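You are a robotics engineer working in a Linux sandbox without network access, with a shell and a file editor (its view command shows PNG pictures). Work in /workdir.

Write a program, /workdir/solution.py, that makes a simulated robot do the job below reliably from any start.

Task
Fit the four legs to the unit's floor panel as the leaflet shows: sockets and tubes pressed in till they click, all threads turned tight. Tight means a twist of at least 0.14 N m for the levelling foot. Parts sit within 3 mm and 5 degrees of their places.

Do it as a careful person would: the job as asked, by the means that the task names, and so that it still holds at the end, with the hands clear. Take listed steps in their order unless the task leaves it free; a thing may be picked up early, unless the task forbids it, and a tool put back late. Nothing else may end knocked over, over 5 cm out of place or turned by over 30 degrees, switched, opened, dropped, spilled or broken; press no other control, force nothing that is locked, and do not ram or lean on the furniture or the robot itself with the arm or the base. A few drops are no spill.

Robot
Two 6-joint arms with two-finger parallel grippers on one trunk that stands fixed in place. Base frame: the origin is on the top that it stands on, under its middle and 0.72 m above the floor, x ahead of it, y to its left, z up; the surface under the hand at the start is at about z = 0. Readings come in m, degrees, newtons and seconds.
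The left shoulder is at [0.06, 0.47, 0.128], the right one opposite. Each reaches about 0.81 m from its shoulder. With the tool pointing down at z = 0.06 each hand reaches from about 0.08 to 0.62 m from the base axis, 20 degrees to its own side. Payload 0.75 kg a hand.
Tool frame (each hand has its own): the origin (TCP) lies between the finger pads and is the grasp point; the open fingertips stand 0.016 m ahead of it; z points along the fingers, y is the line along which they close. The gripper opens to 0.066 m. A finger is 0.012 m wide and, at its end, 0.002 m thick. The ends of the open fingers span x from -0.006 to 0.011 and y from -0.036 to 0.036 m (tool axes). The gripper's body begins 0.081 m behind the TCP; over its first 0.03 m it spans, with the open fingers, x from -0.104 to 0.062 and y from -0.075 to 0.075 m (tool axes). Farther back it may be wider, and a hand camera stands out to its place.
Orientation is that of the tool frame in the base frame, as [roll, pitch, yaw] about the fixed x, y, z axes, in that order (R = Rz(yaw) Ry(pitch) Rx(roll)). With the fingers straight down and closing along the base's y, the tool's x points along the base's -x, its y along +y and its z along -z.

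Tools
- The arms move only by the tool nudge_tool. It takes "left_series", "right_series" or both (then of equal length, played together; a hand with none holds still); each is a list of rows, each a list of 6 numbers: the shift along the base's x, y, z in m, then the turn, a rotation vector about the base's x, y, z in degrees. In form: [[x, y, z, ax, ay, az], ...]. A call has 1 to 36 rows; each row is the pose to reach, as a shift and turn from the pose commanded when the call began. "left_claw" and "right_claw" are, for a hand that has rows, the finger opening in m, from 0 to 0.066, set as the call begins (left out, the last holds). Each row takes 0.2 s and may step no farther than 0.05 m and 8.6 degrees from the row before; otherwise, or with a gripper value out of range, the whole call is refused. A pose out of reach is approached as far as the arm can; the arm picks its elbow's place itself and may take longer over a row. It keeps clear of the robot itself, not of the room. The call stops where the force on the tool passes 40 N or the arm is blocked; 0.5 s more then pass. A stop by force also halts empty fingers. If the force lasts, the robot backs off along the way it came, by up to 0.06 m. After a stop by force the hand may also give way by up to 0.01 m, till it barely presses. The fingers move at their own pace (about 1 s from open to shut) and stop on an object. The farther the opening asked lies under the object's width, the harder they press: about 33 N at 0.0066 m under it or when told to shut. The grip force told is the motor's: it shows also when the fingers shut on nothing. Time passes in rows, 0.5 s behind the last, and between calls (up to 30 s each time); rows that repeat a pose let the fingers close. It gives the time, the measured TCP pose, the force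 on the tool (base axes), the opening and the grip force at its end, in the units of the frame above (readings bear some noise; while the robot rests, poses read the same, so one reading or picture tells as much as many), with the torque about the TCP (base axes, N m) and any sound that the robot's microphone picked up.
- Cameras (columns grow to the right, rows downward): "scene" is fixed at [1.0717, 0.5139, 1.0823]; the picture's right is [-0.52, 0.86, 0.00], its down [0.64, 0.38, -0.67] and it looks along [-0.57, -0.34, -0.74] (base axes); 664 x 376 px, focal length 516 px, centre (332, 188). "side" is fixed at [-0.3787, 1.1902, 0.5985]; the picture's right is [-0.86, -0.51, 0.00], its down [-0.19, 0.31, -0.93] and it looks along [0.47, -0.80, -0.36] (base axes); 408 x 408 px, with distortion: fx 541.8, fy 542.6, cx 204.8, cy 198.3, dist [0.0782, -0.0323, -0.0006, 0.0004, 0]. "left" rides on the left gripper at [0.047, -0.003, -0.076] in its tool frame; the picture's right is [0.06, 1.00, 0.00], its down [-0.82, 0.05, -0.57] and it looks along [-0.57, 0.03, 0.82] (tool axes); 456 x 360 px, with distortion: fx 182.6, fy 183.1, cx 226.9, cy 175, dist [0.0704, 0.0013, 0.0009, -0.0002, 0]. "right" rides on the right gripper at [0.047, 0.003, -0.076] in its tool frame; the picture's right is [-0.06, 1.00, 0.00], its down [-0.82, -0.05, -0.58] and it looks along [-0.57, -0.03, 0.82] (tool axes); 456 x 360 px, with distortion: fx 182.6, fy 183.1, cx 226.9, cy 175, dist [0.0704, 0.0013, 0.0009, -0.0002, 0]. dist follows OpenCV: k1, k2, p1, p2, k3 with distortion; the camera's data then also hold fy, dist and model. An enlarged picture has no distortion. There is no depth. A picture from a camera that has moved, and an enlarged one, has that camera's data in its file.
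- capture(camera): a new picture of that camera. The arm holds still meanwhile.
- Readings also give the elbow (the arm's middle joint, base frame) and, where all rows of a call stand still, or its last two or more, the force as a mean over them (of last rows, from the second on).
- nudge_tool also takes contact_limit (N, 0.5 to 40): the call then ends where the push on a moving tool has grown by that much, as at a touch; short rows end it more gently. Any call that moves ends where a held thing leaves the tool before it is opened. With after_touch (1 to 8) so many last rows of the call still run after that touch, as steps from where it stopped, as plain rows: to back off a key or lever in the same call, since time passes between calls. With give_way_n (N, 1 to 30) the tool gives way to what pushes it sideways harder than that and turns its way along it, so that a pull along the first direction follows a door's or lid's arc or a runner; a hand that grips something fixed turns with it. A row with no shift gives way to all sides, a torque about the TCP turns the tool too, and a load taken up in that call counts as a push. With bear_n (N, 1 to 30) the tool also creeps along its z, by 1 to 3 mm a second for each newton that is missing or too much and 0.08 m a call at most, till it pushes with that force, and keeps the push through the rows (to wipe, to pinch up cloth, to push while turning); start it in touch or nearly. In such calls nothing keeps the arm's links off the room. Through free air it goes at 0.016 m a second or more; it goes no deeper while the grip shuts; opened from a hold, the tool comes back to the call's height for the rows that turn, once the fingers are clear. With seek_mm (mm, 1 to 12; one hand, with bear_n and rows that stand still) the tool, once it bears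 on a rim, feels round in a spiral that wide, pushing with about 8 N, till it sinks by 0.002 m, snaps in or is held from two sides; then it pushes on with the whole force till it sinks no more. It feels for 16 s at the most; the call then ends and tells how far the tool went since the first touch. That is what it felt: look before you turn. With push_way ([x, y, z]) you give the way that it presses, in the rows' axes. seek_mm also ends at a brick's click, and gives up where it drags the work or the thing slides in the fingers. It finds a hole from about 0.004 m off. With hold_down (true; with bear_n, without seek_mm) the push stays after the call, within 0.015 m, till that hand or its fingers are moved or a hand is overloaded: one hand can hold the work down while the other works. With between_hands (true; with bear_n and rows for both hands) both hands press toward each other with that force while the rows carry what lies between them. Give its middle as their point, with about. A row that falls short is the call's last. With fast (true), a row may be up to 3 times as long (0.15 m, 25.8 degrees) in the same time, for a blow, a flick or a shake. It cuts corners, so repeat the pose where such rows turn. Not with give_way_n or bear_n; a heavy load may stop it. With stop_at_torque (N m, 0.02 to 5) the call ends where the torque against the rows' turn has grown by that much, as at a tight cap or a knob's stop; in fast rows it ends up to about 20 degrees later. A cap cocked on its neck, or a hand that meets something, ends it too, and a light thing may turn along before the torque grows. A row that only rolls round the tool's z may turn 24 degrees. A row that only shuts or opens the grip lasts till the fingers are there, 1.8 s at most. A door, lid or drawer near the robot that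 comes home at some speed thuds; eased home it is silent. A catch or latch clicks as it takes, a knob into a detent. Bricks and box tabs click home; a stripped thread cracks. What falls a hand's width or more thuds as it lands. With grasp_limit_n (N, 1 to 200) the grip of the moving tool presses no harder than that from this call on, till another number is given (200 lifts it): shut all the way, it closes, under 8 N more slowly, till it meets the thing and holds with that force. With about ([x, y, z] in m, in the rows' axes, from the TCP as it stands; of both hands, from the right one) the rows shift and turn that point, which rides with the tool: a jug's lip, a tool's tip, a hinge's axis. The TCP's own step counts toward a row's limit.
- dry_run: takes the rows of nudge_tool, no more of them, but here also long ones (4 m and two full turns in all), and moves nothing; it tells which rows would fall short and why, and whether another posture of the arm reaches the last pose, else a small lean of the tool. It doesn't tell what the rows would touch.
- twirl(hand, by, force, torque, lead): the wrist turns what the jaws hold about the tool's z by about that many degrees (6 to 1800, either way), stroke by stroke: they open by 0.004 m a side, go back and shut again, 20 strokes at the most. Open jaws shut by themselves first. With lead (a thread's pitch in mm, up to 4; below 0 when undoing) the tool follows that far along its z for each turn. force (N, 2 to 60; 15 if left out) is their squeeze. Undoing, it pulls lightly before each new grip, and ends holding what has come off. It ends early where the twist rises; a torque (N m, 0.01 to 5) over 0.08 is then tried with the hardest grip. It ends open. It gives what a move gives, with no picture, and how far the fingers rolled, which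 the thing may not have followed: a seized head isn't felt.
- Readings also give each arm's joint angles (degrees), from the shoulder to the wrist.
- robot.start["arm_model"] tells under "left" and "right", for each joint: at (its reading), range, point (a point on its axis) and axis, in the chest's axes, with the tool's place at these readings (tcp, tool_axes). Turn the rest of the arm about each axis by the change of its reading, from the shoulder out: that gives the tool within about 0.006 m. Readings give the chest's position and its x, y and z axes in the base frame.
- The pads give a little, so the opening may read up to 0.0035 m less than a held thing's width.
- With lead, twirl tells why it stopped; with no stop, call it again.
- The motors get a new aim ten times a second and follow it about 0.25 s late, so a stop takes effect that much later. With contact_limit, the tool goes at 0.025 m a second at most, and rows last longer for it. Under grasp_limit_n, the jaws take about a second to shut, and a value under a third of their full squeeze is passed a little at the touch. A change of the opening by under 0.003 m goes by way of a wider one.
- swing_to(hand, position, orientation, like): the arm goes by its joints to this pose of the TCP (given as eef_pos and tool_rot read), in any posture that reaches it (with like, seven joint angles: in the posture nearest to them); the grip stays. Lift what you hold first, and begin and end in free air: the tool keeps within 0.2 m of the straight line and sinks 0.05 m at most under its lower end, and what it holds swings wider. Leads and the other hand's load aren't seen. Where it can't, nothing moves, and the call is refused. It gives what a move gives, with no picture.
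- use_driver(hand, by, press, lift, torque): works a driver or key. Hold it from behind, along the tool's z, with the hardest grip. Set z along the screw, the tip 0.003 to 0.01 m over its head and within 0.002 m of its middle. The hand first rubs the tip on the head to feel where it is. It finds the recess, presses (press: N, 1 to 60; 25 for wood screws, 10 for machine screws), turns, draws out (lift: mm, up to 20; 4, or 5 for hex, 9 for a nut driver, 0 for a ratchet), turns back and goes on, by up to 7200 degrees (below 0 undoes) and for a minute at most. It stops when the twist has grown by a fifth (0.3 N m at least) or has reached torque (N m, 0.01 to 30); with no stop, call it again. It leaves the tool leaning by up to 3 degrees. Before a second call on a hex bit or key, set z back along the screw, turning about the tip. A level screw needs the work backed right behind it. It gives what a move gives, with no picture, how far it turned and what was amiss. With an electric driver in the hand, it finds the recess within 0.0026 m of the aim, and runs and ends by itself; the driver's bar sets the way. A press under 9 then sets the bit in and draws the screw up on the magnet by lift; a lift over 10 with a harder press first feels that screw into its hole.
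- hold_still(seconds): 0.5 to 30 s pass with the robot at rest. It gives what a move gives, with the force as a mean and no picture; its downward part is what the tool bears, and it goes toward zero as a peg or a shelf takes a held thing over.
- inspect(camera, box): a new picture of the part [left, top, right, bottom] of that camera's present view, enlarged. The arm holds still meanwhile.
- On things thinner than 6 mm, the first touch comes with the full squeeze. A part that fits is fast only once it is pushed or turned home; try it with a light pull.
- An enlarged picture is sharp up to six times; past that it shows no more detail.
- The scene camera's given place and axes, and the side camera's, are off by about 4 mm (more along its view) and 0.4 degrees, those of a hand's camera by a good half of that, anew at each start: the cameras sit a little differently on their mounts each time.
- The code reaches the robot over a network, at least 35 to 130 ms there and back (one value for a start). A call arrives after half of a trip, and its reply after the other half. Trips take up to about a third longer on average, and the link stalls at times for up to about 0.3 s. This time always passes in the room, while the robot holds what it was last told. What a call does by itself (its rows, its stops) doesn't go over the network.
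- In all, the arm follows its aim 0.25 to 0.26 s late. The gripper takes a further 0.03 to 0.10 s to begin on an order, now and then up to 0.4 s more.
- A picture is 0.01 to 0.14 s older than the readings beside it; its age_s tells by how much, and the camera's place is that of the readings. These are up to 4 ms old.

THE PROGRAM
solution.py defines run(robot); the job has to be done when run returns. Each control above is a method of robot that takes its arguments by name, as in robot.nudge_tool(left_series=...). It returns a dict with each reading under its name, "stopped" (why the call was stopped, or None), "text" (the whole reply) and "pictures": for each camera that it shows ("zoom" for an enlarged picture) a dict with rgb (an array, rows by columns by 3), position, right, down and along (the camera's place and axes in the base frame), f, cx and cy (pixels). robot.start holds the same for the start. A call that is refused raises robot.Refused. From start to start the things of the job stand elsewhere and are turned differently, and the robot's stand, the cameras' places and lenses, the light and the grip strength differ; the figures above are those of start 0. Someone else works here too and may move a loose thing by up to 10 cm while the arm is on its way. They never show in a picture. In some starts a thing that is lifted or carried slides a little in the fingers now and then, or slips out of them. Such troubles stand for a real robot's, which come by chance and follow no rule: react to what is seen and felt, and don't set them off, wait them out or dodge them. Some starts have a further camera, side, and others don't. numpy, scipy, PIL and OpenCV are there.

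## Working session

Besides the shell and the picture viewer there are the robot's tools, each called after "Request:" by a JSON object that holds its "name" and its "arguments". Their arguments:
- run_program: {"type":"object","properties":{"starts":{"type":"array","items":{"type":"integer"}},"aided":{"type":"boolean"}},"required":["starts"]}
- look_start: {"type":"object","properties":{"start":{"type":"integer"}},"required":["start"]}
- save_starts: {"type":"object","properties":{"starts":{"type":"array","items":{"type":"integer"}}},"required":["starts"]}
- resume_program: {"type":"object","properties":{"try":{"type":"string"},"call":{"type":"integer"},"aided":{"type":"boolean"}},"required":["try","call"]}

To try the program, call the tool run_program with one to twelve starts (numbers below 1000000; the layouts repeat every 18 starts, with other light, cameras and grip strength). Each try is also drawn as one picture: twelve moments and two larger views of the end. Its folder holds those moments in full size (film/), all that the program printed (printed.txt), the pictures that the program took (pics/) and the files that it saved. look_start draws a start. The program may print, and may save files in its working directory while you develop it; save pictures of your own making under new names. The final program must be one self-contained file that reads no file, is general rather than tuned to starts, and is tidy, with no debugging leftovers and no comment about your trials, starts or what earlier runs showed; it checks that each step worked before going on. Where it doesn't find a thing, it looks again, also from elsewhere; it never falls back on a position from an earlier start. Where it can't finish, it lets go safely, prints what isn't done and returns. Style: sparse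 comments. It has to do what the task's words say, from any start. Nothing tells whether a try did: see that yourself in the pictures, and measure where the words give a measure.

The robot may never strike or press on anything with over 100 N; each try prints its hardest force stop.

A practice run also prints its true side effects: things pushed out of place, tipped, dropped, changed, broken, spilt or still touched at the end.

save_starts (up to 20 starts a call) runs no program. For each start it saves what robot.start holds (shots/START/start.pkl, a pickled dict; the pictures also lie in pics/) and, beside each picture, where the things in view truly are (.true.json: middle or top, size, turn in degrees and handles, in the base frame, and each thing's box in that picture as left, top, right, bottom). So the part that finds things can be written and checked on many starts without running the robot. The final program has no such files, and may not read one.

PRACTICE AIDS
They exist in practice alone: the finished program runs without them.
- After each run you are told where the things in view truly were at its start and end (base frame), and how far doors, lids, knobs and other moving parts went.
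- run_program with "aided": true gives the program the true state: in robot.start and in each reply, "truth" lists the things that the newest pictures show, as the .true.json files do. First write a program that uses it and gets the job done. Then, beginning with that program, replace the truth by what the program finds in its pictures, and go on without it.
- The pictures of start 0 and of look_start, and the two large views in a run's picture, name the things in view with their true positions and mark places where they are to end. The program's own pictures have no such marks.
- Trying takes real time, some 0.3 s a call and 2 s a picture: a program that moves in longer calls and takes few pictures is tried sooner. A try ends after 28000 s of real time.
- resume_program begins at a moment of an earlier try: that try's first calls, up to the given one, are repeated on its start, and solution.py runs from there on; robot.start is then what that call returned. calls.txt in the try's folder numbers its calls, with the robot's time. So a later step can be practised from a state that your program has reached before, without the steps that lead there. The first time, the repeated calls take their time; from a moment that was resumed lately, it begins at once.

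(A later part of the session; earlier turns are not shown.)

```bash
cd /workdir && cat build.sh && ./build.sh final && python3 dev/lint.py; wc -l solution.py; awk 'length>130' solution.py | wc -l; grep -n -i -E "dbg|mark\(|pickle|open\(|truth|#D" solution.py; grep -n "#" solution.py
```

```text
#!/bin/bash
# build.sh [final | extra files]
cd /workdir
if [ "$1" = final ]; then cat src/*.py | grep -v '#D$' > solution.py; else cat src/*.py dev/logwrap.py "$@" > solution.py; fi
python3 -c "import solution"
unknown attrs {'_replace': 151, 'start': 601, 'Refused': 727, 'nudge_tool': 736, 'swing_to': 728, 'dry_run': 771, 'capture': 863, 'inspect': 862}
shadow turn_vector R
shadow pose R
unused local lathe at
unused local lathe a
unused local plate rings
unused local finger_pieces T
unused local finger_pieces gap
unused local finger_pieces z
unused local finger_pieces inner
unused local finger_pieces outer
unused local pieces_at T
shadow resting R
unused local slopes uv
shadow edge_offsets s
unused local __init__ blur
unused local panel_guesses plan
unused local panel_guesses along
unused local panel_guesses edges
shadow panel_guesses s
shadow evidence_in R
shadow forward R
unused local jacobian T
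shadow inverse R
shadow polar R
unused local bear start
unused local bear way
unused local bear lead
unused local roll whole
unused local back_off way
unused local map_clutter hand
unused local forget part
unused local nearest kind
shadow best_of R
shadow genexpr R
shadow genexpr R
unused local assign errand
unused local nearer_panel needed
shadow sight_held R
shadow set_down R
unused local set_down stood_up
unused local set_down tilts
unused local stroke_range swing
unused local stroke_range radius
unused local stroke_range z
undefined set() unused globals {'run'} unused attrs {'__getitem__'}
long lines [] lines 1595
1595 solution.py
0
15:# Geometry
108:# The parts, as convex pieces (mm); each one's origin is under its middle
134:# Circles on the end faces: radius (below 0 where the inside is the brighter) and height
143:# How a part can rest: its tilt, the yaws at which it looks different, where along it to grip, and its width there
159:# The leaflet leans back from its lower edge
162:# A finger's cross sections: z, the two ends in x, the inner and outer face in y
218:# Pictures
536:# What is known of the arms' and cameras' errors and of the panel's place
590:# Arms
813:# The work place
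970:# The job
979:# The share of its edges that a picture has to show of a part
1003:    # Getting about
1045:    # Finding things
1151:    # Choosing
1238:    # Handling
1492:    # The order of the work
```

```bash
cd /workdir && sed -n 1,420p solution.py
```

```text
from collections import namedtuple
from contextlib import suppress
from itertools import permutations, product

import cv2
import numpy as np
from numpy.linalg import inv, norm

DEG = np.pi / 180
MM = 1e-3
UP = np.array([0.0, 0.0, 1.0])
DOWNWARD = np.diag([-1.0, 1.0, -1.0])


# Geometry

def turn(v):
    return cv2.Rodrigues(np.asarray(v, float))[0]


def rx(a):
    return turn([a, 0, 0])


def ry(a):
    return turn([0, a, 0])


def rz(a):
    return turn([0, 0, a])


def turns(tilts, yaws, spins=(0,)):
    return [rz(yaw * DEG) @ ry(tilt * DEG) @ rz(spin * DEG) for tilt, yaw, spin in product(tilts, yaws, spins)]


def turn_vector(R):
    v = np.array([R[2, 1] - R[1, 2], R[0, 2] - R[2, 0], R[1, 0] - R[0, 1]]) / 2
    return v if np.trace(R) > 2.9999 else cv2.Rodrigues(np.ascontiguousarray(R))[0].ravel()


def turn_onto(a, b):
    v = np.cross(a, b)
    return turn(v / max(norm(v), 1e-12) * np.arctan2(norm(v), a @ b))


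def wrap(a, period=2 * np.pi):
    return (a + period / 2) % period - period / 2


def pose(p=(0, 0, 0), R=np.eye(3)):
    T = np.eye(4)
    T[:3, :3], T[:3, 3] = R, p
    return T


def raised(T, dz):
    return pose(UP * dz) @ T


def apply(T, points):
    return points @ T[:3, :3].T + T[:3, 3]


def moved(T, x):
    return pose(T[:3, 3] + x[:3], turn(x[3:]) @ T[:3, :3])


def between(A, B):
    """The shift and turn that take pose A to pose B."""
    return np.r_[B[:3, 3] - A[:3, 3], turn_vector(B[:3, :3] @ A[:3, :3].T)]


def spread(xy, z, tilt, yaw):
    """Covariance of a pose, from deviations in mm and degrees."""
    return np.diag([xy * MM, xy * MM, z * MM, tilt * DEG, tilt * DEG, yaw * DEG]) ** 2


def spread_in(frame, shifts, angles, at):
    """Covariance of the pose at, which shifts (mm) and turns (degrees) along and round the frame's axes."""
    G = np.kron(np.eye(2), frame[:3, :3])
    G[:3, 3:] = np.cross(frame[:3, :3].T, at[:3, 3] - frame[:3, 3]).T
    G *= np.r_[np.multiply(shifts, MM), np.multiply(angles, DEG)]
    return G @ G.T


def tilt_of(T):
    return np.arccos(np.clip(T[2, 2], -1, 1))


def yaw_of(T):
    return np.arctan2(T[1, 0], T[0, 0])


def flat(points):
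    """Places on the table are complex numbers."""
    return points[..., 0] + 1j * points[..., 1]


def solid(places, z=0.0):
    return np.stack([places.real, places.imag, z + 0 * places.real], -1)


def flat_distance(A, B):
    return norm(A[:2, 3] - B[:2, 3])


# The parts, as convex pieces (mm); each one's origin is under its middle

SQUARE = np.array([[1, 1], [-1, 1], [-1, -1], [1, -1]])
WHITE, BLUE, BLACK = range(3)


def lathe(*profile, at=(0, 0), sides=48):
    a = np.arange(sides) * 2 * np.pi / sides
    return MM * np.vstack([np.c_[at[0] + r * np.cos(a), at[1] + r * np.sin(a), np.full(sides, z)] for r, z in profile])


def plate(half, low, high, bevel):
    inner = half - bevel
    rings = [(inner, inner, low), (inner, inner, high)]
    rings += [(x, y, z) for x, y in ((half, inner), (inner, half)) for z in (low + bevel, high - bevel)]
    return MM * np.array([[sx * x, sy * y, z] for sx, sy in SQUARE for x, y, z in rings])


PIECES = {
    "socket": [lathe((21.5, 15), (21.5, 39.6), (21.1, 40)), plate(25.8, 10, 15.6, 1)]
    + [lathe((3, 0), (4.25, 1.3), (4.25, 11), at=16 * s, sides=16) for s in SQUARE],
    "tube": [lathe((14.8, 0), (16.2, 1.5), (16.2, 24.4)), lathe((19.1, 24.4), (19.1, 28)),
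             lathe((17.2, 28), (17.2, 70.4)), lathe((14.6, 70), (14.6, 88), (12.7, 90))],
    "foot": [lathe((19.2, 0), (19.2, 24)), lathe((27.3, 24), (27.3, 34.5), (26, 36))],
}
KINDS = tuple(PIECES)
# Circles on the end faces: radius (below 0 where the inside is the brighter) and height
CIRCLES = {"socket": [(16.9, 38.2)], "tube": [(10.9, 89.8)], "foot": [(14.6, 0), (25.9, 36), (-22.05, 36)]}
SEAT = {"socket": 0.008, "tube": 0.024, "foot": 0.094}
ENTRY = {"socket": 0.010, "tube": 0.024, "foot": 0.020}
THREAD_LENGTH, PITCH = 0.013, 0.003
SHOWING = {"socket": slice(2), "tube": slice(1, 4), "foot": slice(2)}
COLOUR = {"socket": BLUE, "tube": BLACK, "foot": BLACK}
HEIGHT = {"socket": 0.040, "tube": 0.090, "foot": 0.036}

# How a part can rest: its tilt, the yaws at which it looks different, where along it to grip, and its width there
Posture = namedtuple("Posture", "kind tilt yaws grip width")
STANDING = {"socket": Posture("socket", 0, range(0, 90, 15), 0.035, 0.0426),
            "tube": Posture("tube", 0, [0], 0.047, 0.0344),
            "foot": Posture("foot", 0, [0], 0.034, 0.0546)}
LYING = {"socket": Posture("socket", 100, range(0, 360, 20), 0.031, 0.0426),
         "tube": Posture("tube", 92, range(0, 360, 10), 0.05, 0.0344),
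         "foot": Posture("foot", 90, range(0, 360, 20), 0.03, 0.0546)}
POSTURES = [*STANDING.values(), *LYING.values(), LYING["foot"]._replace(tilt=71),
            Posture("socket", 180, range(0, 90, 15), 0.013, 0.0516), Posture("foot", 180, [0], 0.009, 0.0384)]

PANEL_HALF = np.array([0.182, 0.125])
PANEL_TOP = 0.018
CORNERS = SQUARE * [0.140, 0.080]
HOLES = SQUARE * 0.016
HOLE_RADIUS = 0.005
# The leaflet leans back from its lower edge
LEAFLET_HALF, LEAFLET_SLOPE = np.array([0.117, 0.225]), 50 * DEG

# A finger's cross sections: z, the two ends in x, the inner and outer face in y
FINGER = MM * np.array([[15.6, -2, 7.2, -0.2, 1.3], [-10, -11, 12.5, 2.6, 11.5], [-38, -21, 19, 5.6, 24],
                        [-46, -24, 25.5, 6.3, 26], [-56, -27, 23, 7, 30], [-60, -19, 19, 7, 30], [-75, -19, 15, 7, 30]])
BODY = np.array(list(product(np.linspace(-0.104, 0.062, 7), np.linspace(-0.075, 0.075, 7), np.linspace(-0.081, -0.16, 4))))


def finger_pieces(T, gap):
    rings = [[[x, gap / 2 + y, z] for x in ends for y in (inner, outer)] for z, *ends, inner, outer in FINGER]
    return [apply(T, np.vstack(pair) * [1, side, 1]) for pair in zip(rings, rings[1:]) for side in (1, -1)]


def pieces_at(kind, T):
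    return [apply(T, piece) for piece in PIECES[kind]]


def resting(kind, R, place):
    T = pose(R=R) @ pose(-UP * HEIGHT[kind] / 2)
    return pose(place - UP * np.vstack(pieces_at(kind, T))[:, 2].min()) @ T


class Part(namedtuple("Part", "kind T")):
    @property
    def middle(self):
        return apply(self.T, UP * HEIGHT[self.kind] / 2)

    @property
    def upright(self):
        return tilt_of(self.T) < 10 * DEG

    @property
    def posture(self):
        return min((p for p in POSTURES if p.kind == self.kind), key=lambda p: abs(p.tilt * DEG - tilt_of(self.T)))

    @property
    def post(self):
        """An upright cylinder that holds the part: its x, y, radius and top."""
        points = np.vstack(pieces_at(*self))
        return [*self.middle[:2], np.abs(flat(points - self.middle)).max(), points[:, 2].max()]

    def agrees_with(self, other):
        return self.kind == other.kind and norm(self.middle - other.middle) < 0.005 and self.T[:3, 2] @ other.T[:3, 2] > 0.99


def off_panel(panel, points):
    return (np.abs(apply(inv(panel), points)[..., :2]) - PANEL_HALF).max(-1)


def off_leaflet(leaflet, points):
    x, y, z = np.moveaxis(apply(inv(leaflet), points), -1, 0)
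    return np.maximum(z * np.cos(LEAFLET_SLOPE) - x * np.sin(LEAFLET_SLOPE), np.abs(y) - LEAFLET_HALF[1])


def seat(panel, corner, kind):
    return panel @ pose([*CORNERS[corner], SEAT[kind]])


# Pictures

def camera_pose(picture):
    U, _, V = np.linalg.svd(np.c_[picture["right"], picture["down"], picture["along"]])
    return pose(picture["position"], U @ V)


def sample(image, uv):
    points = np.nan_to_num(uv.reshape(-1, 2) - 0.5, nan=-9.0).astype("f4")
    values = cv2.remap(image, np.resize(points, (len(points) // 1024 + 1, 1024, 2)), None, cv2.INTER_LINEAR)
    return values.reshape(-1, *image.shape[2:])[:len(points)].reshape(*uv.shape[:-1], *image.shape[2:])


class View:
    """A picture and the pose it was taken from. In each of its layers one colour of part stands out."""

    def __init__(self, picture, T):
        self.T = T
        self.focal = np.array([picture["f"], picture.get("fy", picture["f"])])
        self.centre = np.array([picture["cx"], picture["cy"]])
        self.dist = picture.get("dist", np.zeros(5))
        self.rgb = rgb = picture["rgb"].astype("f4")
        self.size = np.array(rgb.shape[1::-1])
        grey = rgb.mean(2)
        self.layers = np.dstack([grey, rgb[..., 2] - 1.25 * rgb[..., 0], -0.5 * (grey + rgb.max(2))])
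        self.covered = np.zeros(grey.shape, "u1")

    def project(self, points):
        c = (points - self.T[:3, 3]) @ self.T[:3, :3]
        xy = c[..., :2] / np.where(c[..., 2:] > 0.004, c[..., 2:], np.nan)
        r2 = np.minimum((xy ** 2).sum(-1, keepdims=True), 4.0)
        k1, k2, p1, p2, k3 = self.dist
        p = np.array([p2, p1])
        return self.centre + self.focal * (xy * (1 + r2 * (k1 + r2 * (k2 + r2 * k3)) + 2 * (xy @ p)[..., None]) + r2 * p)

    def slopes(self, points, origin):
        """How the points' pixels change as their body shifts, and turns about origin: n x 2 x 6."""
        uv = self.project(points)
        G = np.stack([self.project(points + 1e-5 * e) - uv for e in np.eye(3)], -1) / 1e-5
        return np.concatenate([G, np.cross((points - origin)[:, None], G)], -1)

    def shows(self, uv, border=3):
        return ((uv > border) & (uv < self.size - border)).all(-1) & (sample(self.covered, uv) == 0)

    def mask(self, pieces, grow=0):
        image = np.zeros_like(self.covered)
        for piece in pieces:
            uv = self.project(piece)
            if np.isfinite(uv).all():
                hull = cv2.convexHull(np.clip(16 * (uv - 0.5), -3e5, 3e5).astype("i4"))
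                cv2.fillConvexPoly(image, hull, 255, shift=4)
        return cv2.dilate(image, np.ones((2 * grow + 1,) * 2, "u1"))


NO_EDGES = np.zeros((0, 6))


def outline(view, pieces, layer):
    """Edges along a silhouette: rows of a point, the way in the picture in which the layer falls, and the layer."""
    pixels = [view.project(piece) for piece in pieces]
    everything = np.vstack(pixels)
    if not np.isfinite(everything).all():
        return NO_EDGES
    step = max(1.5, min(np.ptp(everything, axis=0).max(), 500) / 60)
    rows = []
    for piece, uv in zip(pieces, pixels):
        ring = cv2.convexHull(uv.astype("f4"), returnPoints=False).ravel()
        ring = np.r_[ring, ring[0]]
        sides = np.diff(uv[ring], axis=0)
        lengths = norm(sides, axis=1) + 1e-9
        ends = np.cumsum(lengths)
        along = np.arange(step / 2, ends[-1], step)
        i = np.searchsorted(ends, along)
        back = ((ends[i] - along) / lengths[i])[:, None]
        points = piece[ring[i]] * back + piece[ring[i + 1]] * (1 - back)
        rows.append(np.c_[points, sides[i, ::-1] * [1, -1] / lengths[i, None], np.full(len(i), layer)])
    rows = np.vstack(rows)
    return rows[sample(view.mask(pieces), view.project(rows[:, :3]) + 2 * rows[:, 3:5]) < 64]


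def flat_edges(view, T, points, falling):
    """Edges in a level face of the body at T that is brighter than what lies in the falling direction."""
    points = apply(T, points)
    side = view.project(points + 1e-4 * np.cross(UP, falling) @ T[:3, :3].T) - view.project(points)
    side *= np.sign((view.T[:3, 3] - points) @ T[:3, 2])[:, None]
    rows = np.c_[points, side[:, ::-1] * [-1, 1] / norm(side, axis=1)[:, None], np.full(len(points), WHITE)]
    return rows[np.isfinite(rows).all(1)]


def hole_edges(view, T, middle, radius, count):
    circle = lathe((1 / MM, 0), sides=count)
    return flat_edges(view, T, middle + radius * circle, -circle)


def part_edges(view, kind, T, showing=slice(None)):
    edges = outline(view, pieces_at(kind, T)[showing], COLOUR[kind])
    count = len(edges) // (2 if kind == "foot" else 3)
    for radius, z in MM * np.array(CIRCLES[kind]):
        eye = apply(inv(T), view.T[:3, 3]) - UP * z
        if count and eye[2] * (1 if z else -1) > 0.5 * norm(eye):
            edges = np.vstack([edges, hole_edges(view, T, UP * z, radius, count)])
    return edges


def panel_edges(view, T, open_corners):
    """The holes, and those borders of the top that have no white face under them."""
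    eye = apply(inv(T), view.T[:3, 3])
    edges = [hole_edges(view, T, np.r_[CORNERS[corner] + hole, PANEL_TOP], HOLE_RADIUS, 12)
             for corner in open_corners for hole in HOLES]
    for axis in (0, 1):
        along = np.arange(0.004 - PANEL_HALF[1 - axis], PANEL_HALF[1 - axis] - 0.003, 0.004)[:, None]
        for way in np.eye(3)[axis] * [[1], [-1]]:
            if axis == 0 or eye @ way < PANEL_HALF[axis]:
                edges.append(flat_edges(view, T, way * PANEL_HALF[axis] + along * np.eye(3)[1 - axis] + UP * PANEL_TOP, way))
    return np.vstack(edges)


def unit_edges(view, T, fitted):
    """The panel with the parts that are fitted at each corner."""
    edges = panel_edges(view, T, [corner for corner in range(4) if not fitted[corner]])
    for level, kind in enumerate(KINDS):
        for corner in np.flatnonzero(np.array(fitted) > level):
            pieces = pieces_at(kind, seat(T, corner, kind))[SHOWING[kind]]
            edges = edges[sample(view.mask(pieces, 2), view.project(edges[:, :3])) == 0]
            edges = np.vstack([edges, outline(view, pieces, COLOUR[kind])])
    return edges


def visible(view, edges):
    return edges[view.shows(view.project(edges[:, :3]))]


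def directions(view, layer, blur):
    """Which way a layer falls at each pixel, as vectors that are near unit length at clear edges."""
    smooth = cv2.GaussianBlur(view.layers[..., layer], (0, 0), blur)
    fall = np.dstack([cv2.Sobel(smooth, -1, 1, 0), cv2.Sobel(smooth, -1, 0, 1)]) * (-2.5 * blur / 8)
    faint = 4 + 0.12 * cv2.GaussianBlur(view.layers[..., WHITE], (0, 0), blur)
    return (fall / np.hypot(norm(fall, axis=2), faint)[..., None] * (view.covered == 0)[..., None]).astype("f4")


def search(view, edges, T, cov, draws=1200):
    """Coarse alignment: the shift and turn, drawn from cov, that best lays the edges on the picture's."""
    rng = np.random.default_rng(0)
    uv = view.project(edges[:, :3])
    edges = edges[((uv > -30) & (uv < view.size + 30)).all(1)]
    edges = edges[rng.permutation(len(edges))[:250]]
    if len(edges) < 10:
        return np.zeros(6)
    root = np.linalg.cholesky(cov)
    uv, A = view.project(edges[:, :3]), view.slopes(edges[:, :3], T[:3, 3]) @ root
    stiffness, modes = np.linalg.eigh(np.einsum("nij,nik->jk", A, A) / len(A))
    reach = np.sqrt(stiffness[-1])
    if reach < 1.0:
        return np.zeros(6)
    X = np.vstack([np.zeros(6), 1.3 * rng.normal(size=(draws, 6))])
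    for blur in np.clip(reach / 5, 1.2, 6) * np.array([1, 1, 0.8, 0.6, 0.45, 0.35]):
        shifted = uv + np.einsum("nij,kj->kni", A, X)
        score = -0.004 * len(edges) * (X ** 2).sum(1)
        for layer in np.unique(edges[:, 5]).astype(int):
            own = edges[:, 5] == layer
            match = (sample(directions(view, layer, max(blur, 1.0)), shifted[:, own]) * edges[own, 3:5]).sum(-1)
            score += (np.maximum(match, 0) ** 3).sum(1)
        best = X[np.argsort(-score)[:12]]
        steps = rng.normal(size=(300, 6)) * np.minimum(0.5, blur / np.sqrt(np.abs(stiffness) + 1e-9)) @ modes.T
        X = np.vstack([best, np.repeat(best, 25, 0) + steps * rng.uniform(0.3, 1.2, (300, 1))])
    return root @ best[0]


def edge_offsets(view, edges, span):
    """How far out from each edge point the picture's edge lies, and a weight for how clear it is."""
    s = np.arange(-span - 1, span + 1.1, 0.5)
    line = view.project(edges[:, :3])[:, None] + s[:, None] * edges[:, None, 3:5]
    across = edges[:, None, [4, 3]] * [1, -1]
    values = sum(sample(view.layers, line + k * across) for k in (-0.8, 0, 0.8)) / 3
    n = np.arange(len(edges))
    profile = values[n, :, edges[:, 5].astype(int)]
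    fall = (profile[:, :-4] + profile[:, 1:-3] - profile[:, 3:-1] - profile[:, 4:]) / 2
    fall *= view.shows(line[:, 2:-2], 2.5)
    s = s[2:-2]
    peak = (fall * np.exp(-0.5 * (s / span) ** 2)).argmax(1)
    k = np.clip(peak, 1, len(s) - 2)
    a, b, c = fall[n, k - 1], fall[n, k], fall[n, k + 1]
    offset = s[k] + 0.5 * np.clip(0.5 * (a - c) / np.minimum(a - 2 * b + c, -1e-6), -1, 1)
    clear = b / (3 + 0.05 * values[n, k + 2, WHITE])
    return offset, np.clip((clear - 1) / 2, 0, 1) * (peak == k)


class Fit:
    """The pose near T (covariance cov) at which edges_at(pose) lie on the picture's edges."""

    def __init__(self, view, edges_at, T, cov):
        self.shift, self.cov, self.found, self.support = search(view, edges_at(T), T, cov), cov, 0, 0.0
        prior = inv(cov)
        scale = max(1.0, view.focal[0] / norm(view.T[:3, 3] - T[:3, 3]) / 2500)
        for span in (5, 3, 2, 2):
            self.T = moved(T, self.shift)
            edges = visible(view, edges_at(self.T))
            self.shown = len(edges)
            if self.shown < 10:
                self.found, self.support = 0, 0.0
                return
            offset, clear = edge_offsets(view, edges, round(span * scale))
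            A = np.einsum("ni,nij->nj", edges[:, 3:5], view.slopes(edges[:, :3], self.T[:3, 3]))
```

```bash
cd /workdir && sed -n 420,815p solution.py
```

```text
            A = np.einsum("ni,nij->nj", edges[:, 3:5], view.slopes(edges[:, :3], self.T[:3, 3]))
            trust = min(1.0, 60 / (clear.sum() + 1)) / (0.35 * scale) ** 2
            step = np.zeros(6)
            for width in np.geomspace(span * 0.6, 0.5, 6) * scale:
                weight = trust * clear / (1 + ((offset - A @ step) / width) ** 2) ** 1.5
                self.cov = inv(A.T @ (A * weight[:, None]) + prior)
                step = self.cov @ (A.T @ (weight * offset) - prior @ self.shift)
            self.shift = between(T, moved(self.T, step))
        self.T = moved(T, self.shift)
        self.edges, self.matched = edges, (clear > 0.1) & (np.abs(offset - A @ step) < scale)
        self.found, self.support = int(self.matched.sum()), float(self.matched.mean())


def fit_part(view, starts, cov_at, needed):
    """Of parts to start from, the one that fits the picture best, and by how much its support passes what is needed."""
    def trial(kind, start):
        fit = Fit(view, lambda T: part_edges(view, kind, T), start, cov_at(start))
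        return Part(kind, fit.T), fit.support * (fit.found > 40) - needed(Part(kind, fit.T))

    trials = sorted((trial(*start) for start in starts), key=lambda result: -result[1])[:4]
    return max(trials + [trial(*part) for part, margin in trials if margin < 0.2], key=lambda result: result[1])


def grid(step, x=(-0.02, 0.7), y=(-0.72, 0.72)):
    return np.arange(*x, step)[:, None] + 1j * np.arange(*y, step)


class Plan(View):
    """A view redrawn as if the camera looked straight down, to scan the table in."""

    def __init__(self, view, cell, blur):
        ground = grid(cell, (-0.2, 0.9), (-0.9, 0.9))
        uv = view.project(solid(ground))
        self.cell, self.first, self.eye, self.height = cell, ground[0, 0], flat(view.T[:3, 3]), view.T[2, 3]
        centre = (self.eye - self.first) / cell
        picture = {"rgb": sample(view.rgb, uv), "f": self.height / cell, "cx": centre.imag + 0.5, "cy": centre.real + 0.5}
        super().__init__(picture, pose(view.T[:3, 3], [[0, 1, 0], [1, 0, 0], [0, 0, -1]]))
        self.covered = cv2.dilate(np.pad(~view.shows(uv)[1:-1, 1:-1], 1, constant_values=True).astype("u1"), None)
        self.falls = np.array([flat(directions(self, layer, blur)[..., ::-1]) for layer in range(3)])

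    def cells(self, places, z):
        at = (self.eye - self.first + (places - self.eye) * (self.height / (self.height - z))) / self.cell + 0.5 + 0.5j
        return np.clip(at.real, 0, self.size[1] - 1).astype(int), np.clip(at.imag, 0, self.size[0] - 1).astype(int)

    def scan(self, edges, places, yaws, floors=0.0):
        """Of edges that are turned and set at each place: what share matches, and what share is in view."""
        spin = np.exp(1j * yaws)[..., None]
        i, j = self.cells(places[:, None] + spin * flat(edges), edges[:, 2] + floors)
        match = (self.falls[edges[:, 5].astype(int), i, j] * np.conj(spin * flat(edges[:, [4, 3]]))).real
        return np.square(np.maximum(match, 0) ** 2).mean(1), (self.covered[i, j] == 0).mean(1)


def panel_guesses(view, count):
    plan = Plan(view, 0.005, 1.6)
    along = np.linspace(-0.95, 0.95, 12)
    edges = np.array([[*(PANEL_HALF * (way + s * np.abs(way[::-1]))), PANEL_TOP, *way[::-1], WHITE]
                      for way in np.vstack([np.eye(2), -np.eye(2)]) for s in along])
    places, yaws = grid(0.012, (0.08, 0.6), (-0.5, 0.5)).ravel(), np.arange(0, 180, 4) * DEG
    scans = [plan.scan(edges, places, yaw) for yaw in yaws]
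    score = np.array([match - 0.3 * shown for match, shown in scans])
    for _ in range(count):
        k, n = np.unravel_index(score.argmax(), score.shape)
        yield score[k, n], np.array([places[n].real, places[n].imag, yaws[k]])
        score[np.ix_(np.abs(wrap(yaws - yaws[k], np.pi)) < 0.3, np.abs(places - places[n]) < 0.05)] = -1


CELL = 0.004
TABLE = grid(CELL)


def evidence_in(view, floors, postures):
    """For each kind of part and place on the table, how well the view shows such a part resting there."""
    plan = Plan(view, 0.002, 1.1)
    out = TABLE - plan.eye
    rings = (np.abs(out) / 0.02).astype(int)
    near, cells = rings < plan.height // 0.017, plan.cells(TABLE, floors + 0.02)
    busy = near & (cv2.blur(np.abs(plan.falls).max(0) ** 4, (45, 45))[cells] > 0.005)
    red, _, blue = cv2.blur(plan.rgb, (7, 7))[cells].transpose(2, 0, 1) + 10
    blueness = np.log(blue / red)
    tint = {BLUE: (blueness - 0.25) / 0.15, BLACK: np.minimum((0.5 - np.abs(blueness)) / 0.15, (150 - red) / 50)}
    evidence = np.array([-0.3 * near * cv2.blur(1.0 - plan.covered, (25, 25))[cells] ** 2] * len(KINDS))
    for ring in np.unique(rings[busy]):
        own, middle = busy & (rings == ring), solid(plan.eye + 0.02 * (ring + 0.5))
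        scores = {kind: [] for kind in KINDS}
        for kind, tilt, yaws, *_ in postures:
            for R in turns([tilt], yaws):
                edges = outline(plan, pieces_at(kind, resting(kind, R, middle)), COLOUR[kind])[::2]
                edges[:, :3] -= middle
                match, shown = plan.scan(edges, TABLE[own], np.angle(out[own]), floors[own, None])
                scores[kind].append((match * np.clip(tint[COLOUR[kind]][own], 0.5, 1) - 0.3 * shown) * shown)
        evidence[:, own] = [np.max(scores[kind], 0) for kind in KINDS]
    return np.array([0.7 * cv2.dilate(layer, None) + 0.3 * layer for layer in evidence])


def opened(mask, size):
    return cv2.morphologyEx(mask.astype("u1"), cv2.MORPH_OPEN, np.ones((size, size)))


def leaflet_in(views):
    """The pose at which the leaflet's borders best lie on the views' edges."""
    corners = np.c_[(SQUARE + [1, 0]) * LEAFLET_HALF, np.zeros(4)] @ ry(-LEAFLET_SLOPE).T
    borders = np.linspace(corners, np.roll(corners, -1, 0), 12, axis=1)[:, 1:-1]
    rng = np.random.default_rng(0)
    X = rng.uniform([0.35, -0.3, -0.35], [0.7, 0.3, 0.35], (4000, 3))
    for blur in (8, 6, 4, 2.5, 1.5):
        points = solid(flat(X)[:, None, None] + np.exp(1j * X[:, 2, None, None]) * flat(borders), borders[..., 2])
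        score = 0
        for view in views:
            uv = view.project(points)
            fall = flat(sample(directions(view, WHITE, blur), uv)) * np.exp(-1j * np.angle(np.gradient(flat(uv), axis=2)))
            score += np.nansum(np.maximum(fall.imag, 0) ** 3, (1, 2))
        best = X[np.argsort(-score)[:20]]
        X = np.repeat(best, 25, 0) + rng.normal(size=(500, 3)) * blur * [0.002, 0.002, 0.008]
    return pose([*best[0, :2], 0], rz(best[0, 2]))


# What is known of the arms' and cameras' errors and of the panel's place

ELBOW_OFFSET, UPPER_ARM, FOREARM, WRIST_TO_TCP = 0.05955, 0.3, 0.3, 0.2
WRIST_REACH, LEAST_BEND, MOST_BEND = 0.597, 15 * DEG, 118 * DEG
STIFFNESS = np.array([60, 240, 230, 25, 80, 10])
HANDS = ("left", "right")
OPEN, FULL_GRIP = 0.066, 200


class Belief:
    """A Kalman filter over named groups of unknowns."""

    def __init__(self):
        self.x, self.P, self.slots, self.prior = np.zeros(0), np.zeros((0, 0)), {}, {}

    def add(self, name, deviations):
        n, self.prior[name] = len(self.x), np.diag(np.square(deviations))
        self.slots[name] = slot = slice(n, n + len(deviations))
        self.x, self.P = np.pad(self.x, (0, len(deviations))), np.pad(self.P, (0, len(deviations)))
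        self.P[slot, slot] = self.prior[name]

    def __getitem__(self, name):
        return self.x[self.slots[name]]

    def deviations(self, name):
        return np.sqrt(self.P.diagonal()[self.slots[name]])

    def fade(self, name, keep):
        slot = self.slots[name]
        self.x[slot] *= keep
        self.P[slot] *= keep
        self.P[:, slot] *= keep
        self.P[slot, slot] += (1 - keep ** 2) * self.prior[name]

    def loosen(self, name, deviations):
        slot = self.slots[name]
        self.P[slot, slot] += np.diag(np.square(deviations))

    def slopes(self, function):
        """How the pose that function gives depends on the unknowns."""
        T, H = function(), np.zeros((6, len(self.x)))
        for i in range(len(self.x)):
            self.x[i] += 1e-4
            H[:, i] = between(T, function()) / 1e-4
            self.x[i] -= 1e-4
        return H

    def update(self, H, before, fit):
        gain = self.P @ H.T @ inv(before)
        self.x += gain @ fit.shift
        self.P -= gain @ (before - fit.cov) @ gain.T
        self.P = (self.P + self.P.T) / 2


# Arms

class Setback(Exception):
    """A step did not work."""


class Arm:
    """One arm. Poses are true ones; its joints' errors, sag and friction are allowed for here."""

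    def __init__(self, robot, hand, belief):
        self.robot, self.hand, self.belief = robot, hand, belief
        start = robot.start
        self.shoulder = np.add(start["chest position"], start["arm_model"][hand]["point"][1])
        self.signs = np.where([1, 0, 0, 1, 0, 1], np.sign(start["arm_model"][hand]["axis"][0][2]), 1)
        self.q = self.command = self.load = self.held = None
        self.push, self.clicks, self.failures = 0.0, 0, []
        self.read(start)
        self.mount = inv(self.forward(self.q)) @ camera_pose(start["pictures"][hand])
        belief.add((hand, "joints"), np.array([1, 1, 1, 2, 2, 3]) * DEG)
        belief.add((hand, "flex"), [0.02, 0.02, 0.02, 0.003, 0.003, 0.003])
        belief.add((hand, "base"), np.sqrt(spread(2.5, 2, 0.15, 0.1).diagonal()))
        belief.add((hand, "local"), np.sqrt(spread(0.6, 0.6, 0.12, 0.12).diagonal()))
        belief.add((hand, "camera"), np.sqrt(spread(2.5, 2.5, 0.3, 0.3).diagonal()))

    def forward(self, q):
        base = rz(q[0])
        elbow = base @ ry(q[1] + q[2])
        R = elbow @ rz(q[3]) @ ry(q[4]) @ rz(q[5])
        wrist = self.shoulder + base @ ry(q[1]) @ [ELBOW_OFFSET, 0, UPPER_ARM] + FOREARM * elbow[:, 2]
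        return pose(wrist + WRIST_TO_TCP * R[:, 2], R)

    def jacobian(self, q):
        T = self.forward(q)
        return np.array([between(T, self.forward(q + 1e-4 * e)) for e in np.eye(6)]).T / 1e-4

    def wrist(self, T):
        return T[:3, 3] - WRIST_TO_TCP * T[:3, 2] - self.shoulder

    def inverse(self, T):
        w = self.wrist(T)
        upper, slant = np.hypot(ELBOW_OFFSET, UPPER_ARM), np.arctan2(ELBOW_OFFSET, UPPER_ARM)
        bend = np.arccos(np.clip((w @ w - upper ** 2 - FOREARM ** 2) / (2 * upper * FOREARM), -1, 1))
        lift = np.arctan2(norm(w[:2]), w[2]) - np.arctan2(FOREARM * np.sin(bend), upper + FOREARM * np.cos(bend))
        swing = np.arctan2(w[1], w[0])
        R = (rz(swing) @ ry(lift + bend)).T @ T[:3, :3]
        return np.array([swing, lift - slant, bend + slant, np.arctan2(R[1, 2], R[0, 2]),
                         np.arccos(np.clip(R[2, 2], -1, 1)), np.arctan2(R[2, 1], -R[2, 0])])

    @staticmethod
    def levers(q):
        return ELBOW_OFFSET * np.cos(q[1]) + UPPER_ARM * np.sin(q[1]), FOREARM * np.sin(q[1] + q[2])

    def true_pose(self, q):
        joints, flex, base, local = (self.belief[self.hand, name] for name in ("joints", "flex", "base", "local"))
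        upper, fore = self.levers(q)
        give = [flex[3] * q[0], flex[0] * upper + flex[1] * fore, flex[2] * fore, 0, flex[4] * (q[4] - 1.5), flex[5] * q[5]]
        return moved(moved(pose(), base) @ self.forward(q + joints + give), local)

    def joints_for(self, T):
        q = self.inverse(T)
        for _ in range(4):
            q = self.inverse(moved(self.forward(q), between(self.true_pose(q), T)))
        return q

    @property
    def T(self):
        return self.true_pose(self.q)

    def camera(self):
        return self.T @ moved(self.mount, self.belief[self.hand, "camera"])

    def read(self, reply):
        roll, pitch, yaw = np.radians(reply[self.hand + "_tool_rot"])
        T = pose(reply[self.hand + "_eef_pos"], rz(yaw) @ ry(pitch) @ rx(roll))
        if self.q is not None:
            way = between(self.forward(self.q), T)
            self.belief.fade((self.hand, "local"), np.exp(-norm(way[:3]) / 0.2 - norm(way[3:])))
        q = np.radians(np.delete(reply[self.hand + "_joint angles"], 2)) * self.signs
        weights = np.array([6, 6, 6, 1, 1, 1])
        J = self.jacobian(q) * weights[:, None]
        self.q = q + inv(J.T @ J + np.eye(6)) @ J.T @ (between(self.forward(q), T) * weights)
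        self.gap, self.reply = reply[self.hand + "_finger_gap"], reply
        self.clicks += any("snap" in line for line in reply["text"].splitlines() if line.startswith("heard"))

    def strain(self, T):
        """1 where the hand has to lean toward the shoulder for the arm and its wrist to reach T, -1 where away from it."""
        twist, bend = self.inverse(T)[3:5]
        if bend * np.cos(twist) < LEAST_BEND or self.wrist(T)[:2] @ (T[:2, 3] - self.shoulder[:2]) < 0.1 * self.distance(T):
            return -1
        return int(bend > MOST_BEND or norm(self.wrist(T)) > WRIST_REACH + 1e-6)

    def within_reach(self, T, held=np.eye(4)):
        """The hand's pose that puts what it holds at T, leaning as far as it has to."""
        axis, way = np.cross(T[:3, 3] - self.shoulder, UP), self.strain(T @ inv(held))
        for _ in range(180):
            if way * self.strain(T @ inv(held)) <= 0:
                break
            T = moved(T, np.r_[0, 0, 0, way * 0.25 * DEG * axis / norm(axis)])
        return T @ inv(held)

    def distance(self, T):
        return abs(flat(T[:3, 3] - self.shoulder))

    def polar(self, T):
        out = T[:3, 3] - self.shoulder
        swing = np.arctan2(out[1], out[0])
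        R = rz(-swing) @ T[:3, :3]
        lean = turn_onto(-UP, R[:, 2])
        return np.r_[swing, norm(out[:2]), T[2, 3], yaw_of(lean.T @ R @ DOWNWARD), turn_vector(lean)[:2]]

    def from_polar(self, swing, radius, z, roll=0.0, lean_x=0.0, lean_y=0.0):
        position = self.shoulder * [1, 1, 0] + rz(swing) @ [radius, 0, z]
        return pose(position, rz(swing) @ turn([lean_x, lean_y, 0]) @ rz(roll) @ DOWNWARD)

    def path(self, targets, speed):
        """Poses 0.2 s apart through the targets, round the shoulder, easing in and out."""
        knots = np.array([self.polar(T) for T in [self.T, *targets]])
        d = np.diff(knots, axis=0)
        length = np.sqrt((d[:, 0] * np.maximum(knots[1:, 1], knots[:-1, 1])) ** 2 + d[:, 1] ** 2 + d[:, 2] ** 2)
        angle = np.abs(d[:, 0] + d[:, 3]) + norm(d[:, 4:], axis=1)
        at = np.r_[0, np.cumsum(np.maximum(length / (0.2 * speed), angle / (7 * DEG)) + 1e-6)]
        rows = int(np.ceil(at[-1] + 1.6))
        pace = np.minimum(1, np.minimum(0.5 + 0.5 * np.arange(rows), 0.25 + 0.4 * np.arange(rows)[::-1]))
        times = np.cumsum(pace) / pace.sum() * at[-1]
        return [self.within_reach(self.from_polar(*(np.interp(t, at, k) for k in knots.T))) for t in times]

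    def order(self, q, lead=0.0, force=0.0):
        """The pose to command for the arm to be at q, its joints moving the way of lead, pushing down with force."""
        upper, fore = self.levers(q)
        sag = np.array([0, 0.39 + 3.2 * upper + 0.72 * fore, 0.11 + 1.53 * fore, 0, 0, 0])
        friction = np.array([0.29, 0.46 + 1.18 * upper, 0.45, 0.19, 0.17, 0.29])
        return self.forward(q + (friction * lead - sag) * DEG - (force and force * self.jacobian(q)[2] / STIFFNESS))

    def anchor(self):
        """Command the pose where the arm is, so that the command is known. Where that is refused, it is an estimate."""
        T = self.order(self.q)
        angles = np.degrees([np.arctan2(T[2, 1], T[2, 2]), -np.arcsin(T[2, 0]), yaw_of(T)])
        with suppress(self.robot.Refused):
            self.read(self.robot.swing_to(hand=self.hand, position=T[:3, 3].tolist(), orientation=angles.tolist(),
                                          like=self.reply[self.hand + "_joint angles"]))
        self.command, self.push = T, 0.0

    def nudge(self, rows, claw=None, **options):
        """Play rows; says whether all of them were played."""
        if claw is not None:
            options[self.hand + "_claw"] = claw
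        self.read(self.robot.nudge_tool(**self.series(rows), **options))
        if self.reply["stopped"] or "out of reach" in self.reply["text"]:
            self.command = None
            return False
        if self.command is not None:
            self.command = moved(self.command, rows[-1])
        return True

    def series(self, rows):
        return {self.hand + "_series": (np.array(rows) / [1, 1, 1, DEG, DEG, DEG]).tolist()}

    def send(self, orders, claw=None):
        steps = [self.command]
        for T in orders:
            way = between(steps[-1], T)
            n = int(max(norm(way[:3]) / 0.048, norm(way[3:]) / (8.4 * DEG))) + 1
            steps += [moved(T, -way * i / n) for i in reversed(range(n))]
        del steps[0]
        while steps:
            rows = np.array([between(self.command, T) for T in steps[:36]])
            rows = rows[np.cumsum(norm(rows[:, 3:], axis=1) > 160 * DEG) == 0]
            if not self.nudge(rows, claw):
                raise Setback(f"the {self.hand} arm was stopped: {self.reply['stopped'] or 'out of reach'}")
            del steps[:len(rows)]

    def can_follow(self, targets, force=0.0):
        """Whether the arm reaches the targets, and has some room to spare where it pushes at the last."""
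        poses = self.path(targets, 0.2)
        Q = [self.joints_for(T) for T in poses[::-(len(poses) // 34 + 1)][::-1]]
        pushing = self.order(Q[-1], np.sign(Q[-1] - self.joints_for(raised(poses[-1], MM))), force)
        rows = [np.zeros(6)]
        for T in [*map(self.order, Q), pushing, pose(rz(Q[-1][0]) @ [-0.008, 0, -0.004]) @ pushing]:
            row = between(self.command, T)
            other_way = np.r_[row[:3], row[3:] * (1 - 2 * np.pi / max(norm(row[3:]), 1e-9))]
            rows.append(min(row, other_way, key=lambda way: norm(way - rows[-1])))
        return "fall short" not in self.robot.dry_run(**self.series(rows[1:]))["text"]

    def move(self, *targets, speed=0.2, claw=None):
        self.push = 0.0
        Q = np.array([self.q] + [self.joints_for(T) for T in self.path(targets, speed)])
        orders = [self.order(Q[i], np.clip((Q[i] - Q[max(0, i - 3)]) / (0.08 * DEG), -1, 1)) for i in range(1, len(Q))]
        self.send(orders + [orders[-1], orders[-1], self.order(Q[-1])], claw)

    def settle(self, target, tolerance=0.001):
        """Take out what the last move left of its error. A stretched arm does that best coming from above."""
        aim, run_up = target, 0.008 * (norm(self.wrist(target)) > 0.56)
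        for _ in range(4):
            if flat_distance(self.T, target) > tolerance or abs(self.T - target)[2, 3] > 0.002:
                self.move(raised(aim, run_up), aim, speed=0.04)
                aim, tolerance = moved(aim, 0.3 * between(self.T, target)), 1.15 * tolerance

    def bear(self, target, force, rows=3):
        """Go straight to the target while the downward push on what is met there grows to the given force."""
        start, way = self.T, between(self.T, target)
        lead = np.clip((self.joints_for(raised(target, -MM)) - self.q) / (0.08 * DEG), -1, 1) * (force > 0)
        orders = [self.order(self.joints_for(moved(start, way * share)), lead, self.push + share * (force - self.push))
                  for share in np.r_[np.arange(1, rows + 1) / rows, 1, 1]]
        self.push = force
        self.send(orders)

    def roll(self, angle, step, pitch=0.0, **options):
        """Turn the last joint alone, following a thread; says whether it went all the way."""
        n = int(abs(angle) / step) + 1
        whole = np.kron([pitch * angle / (2 * np.pi), angle], self.command[:3, 2])
        return self.nudge([whole * (i + 1) / n for i in range(n)], **options)

    def grip(self, opening, force=FULL_GRIP):
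        self.nudge([np.zeros(6)], opening, grasp_limit_n=force)

    def back_off(self, height):
        """Rise from wherever a stop has left the arm."""
        T = self.forward(self.q)
        way = between(T, self.within_reach(raised(T, height)))
        self.nudge([way * share for share in np.linspace(0.2, 1, 5)])
        self.anchor()


# The work place

TRUNK = [0, 0, 0.05, 0.12]
```

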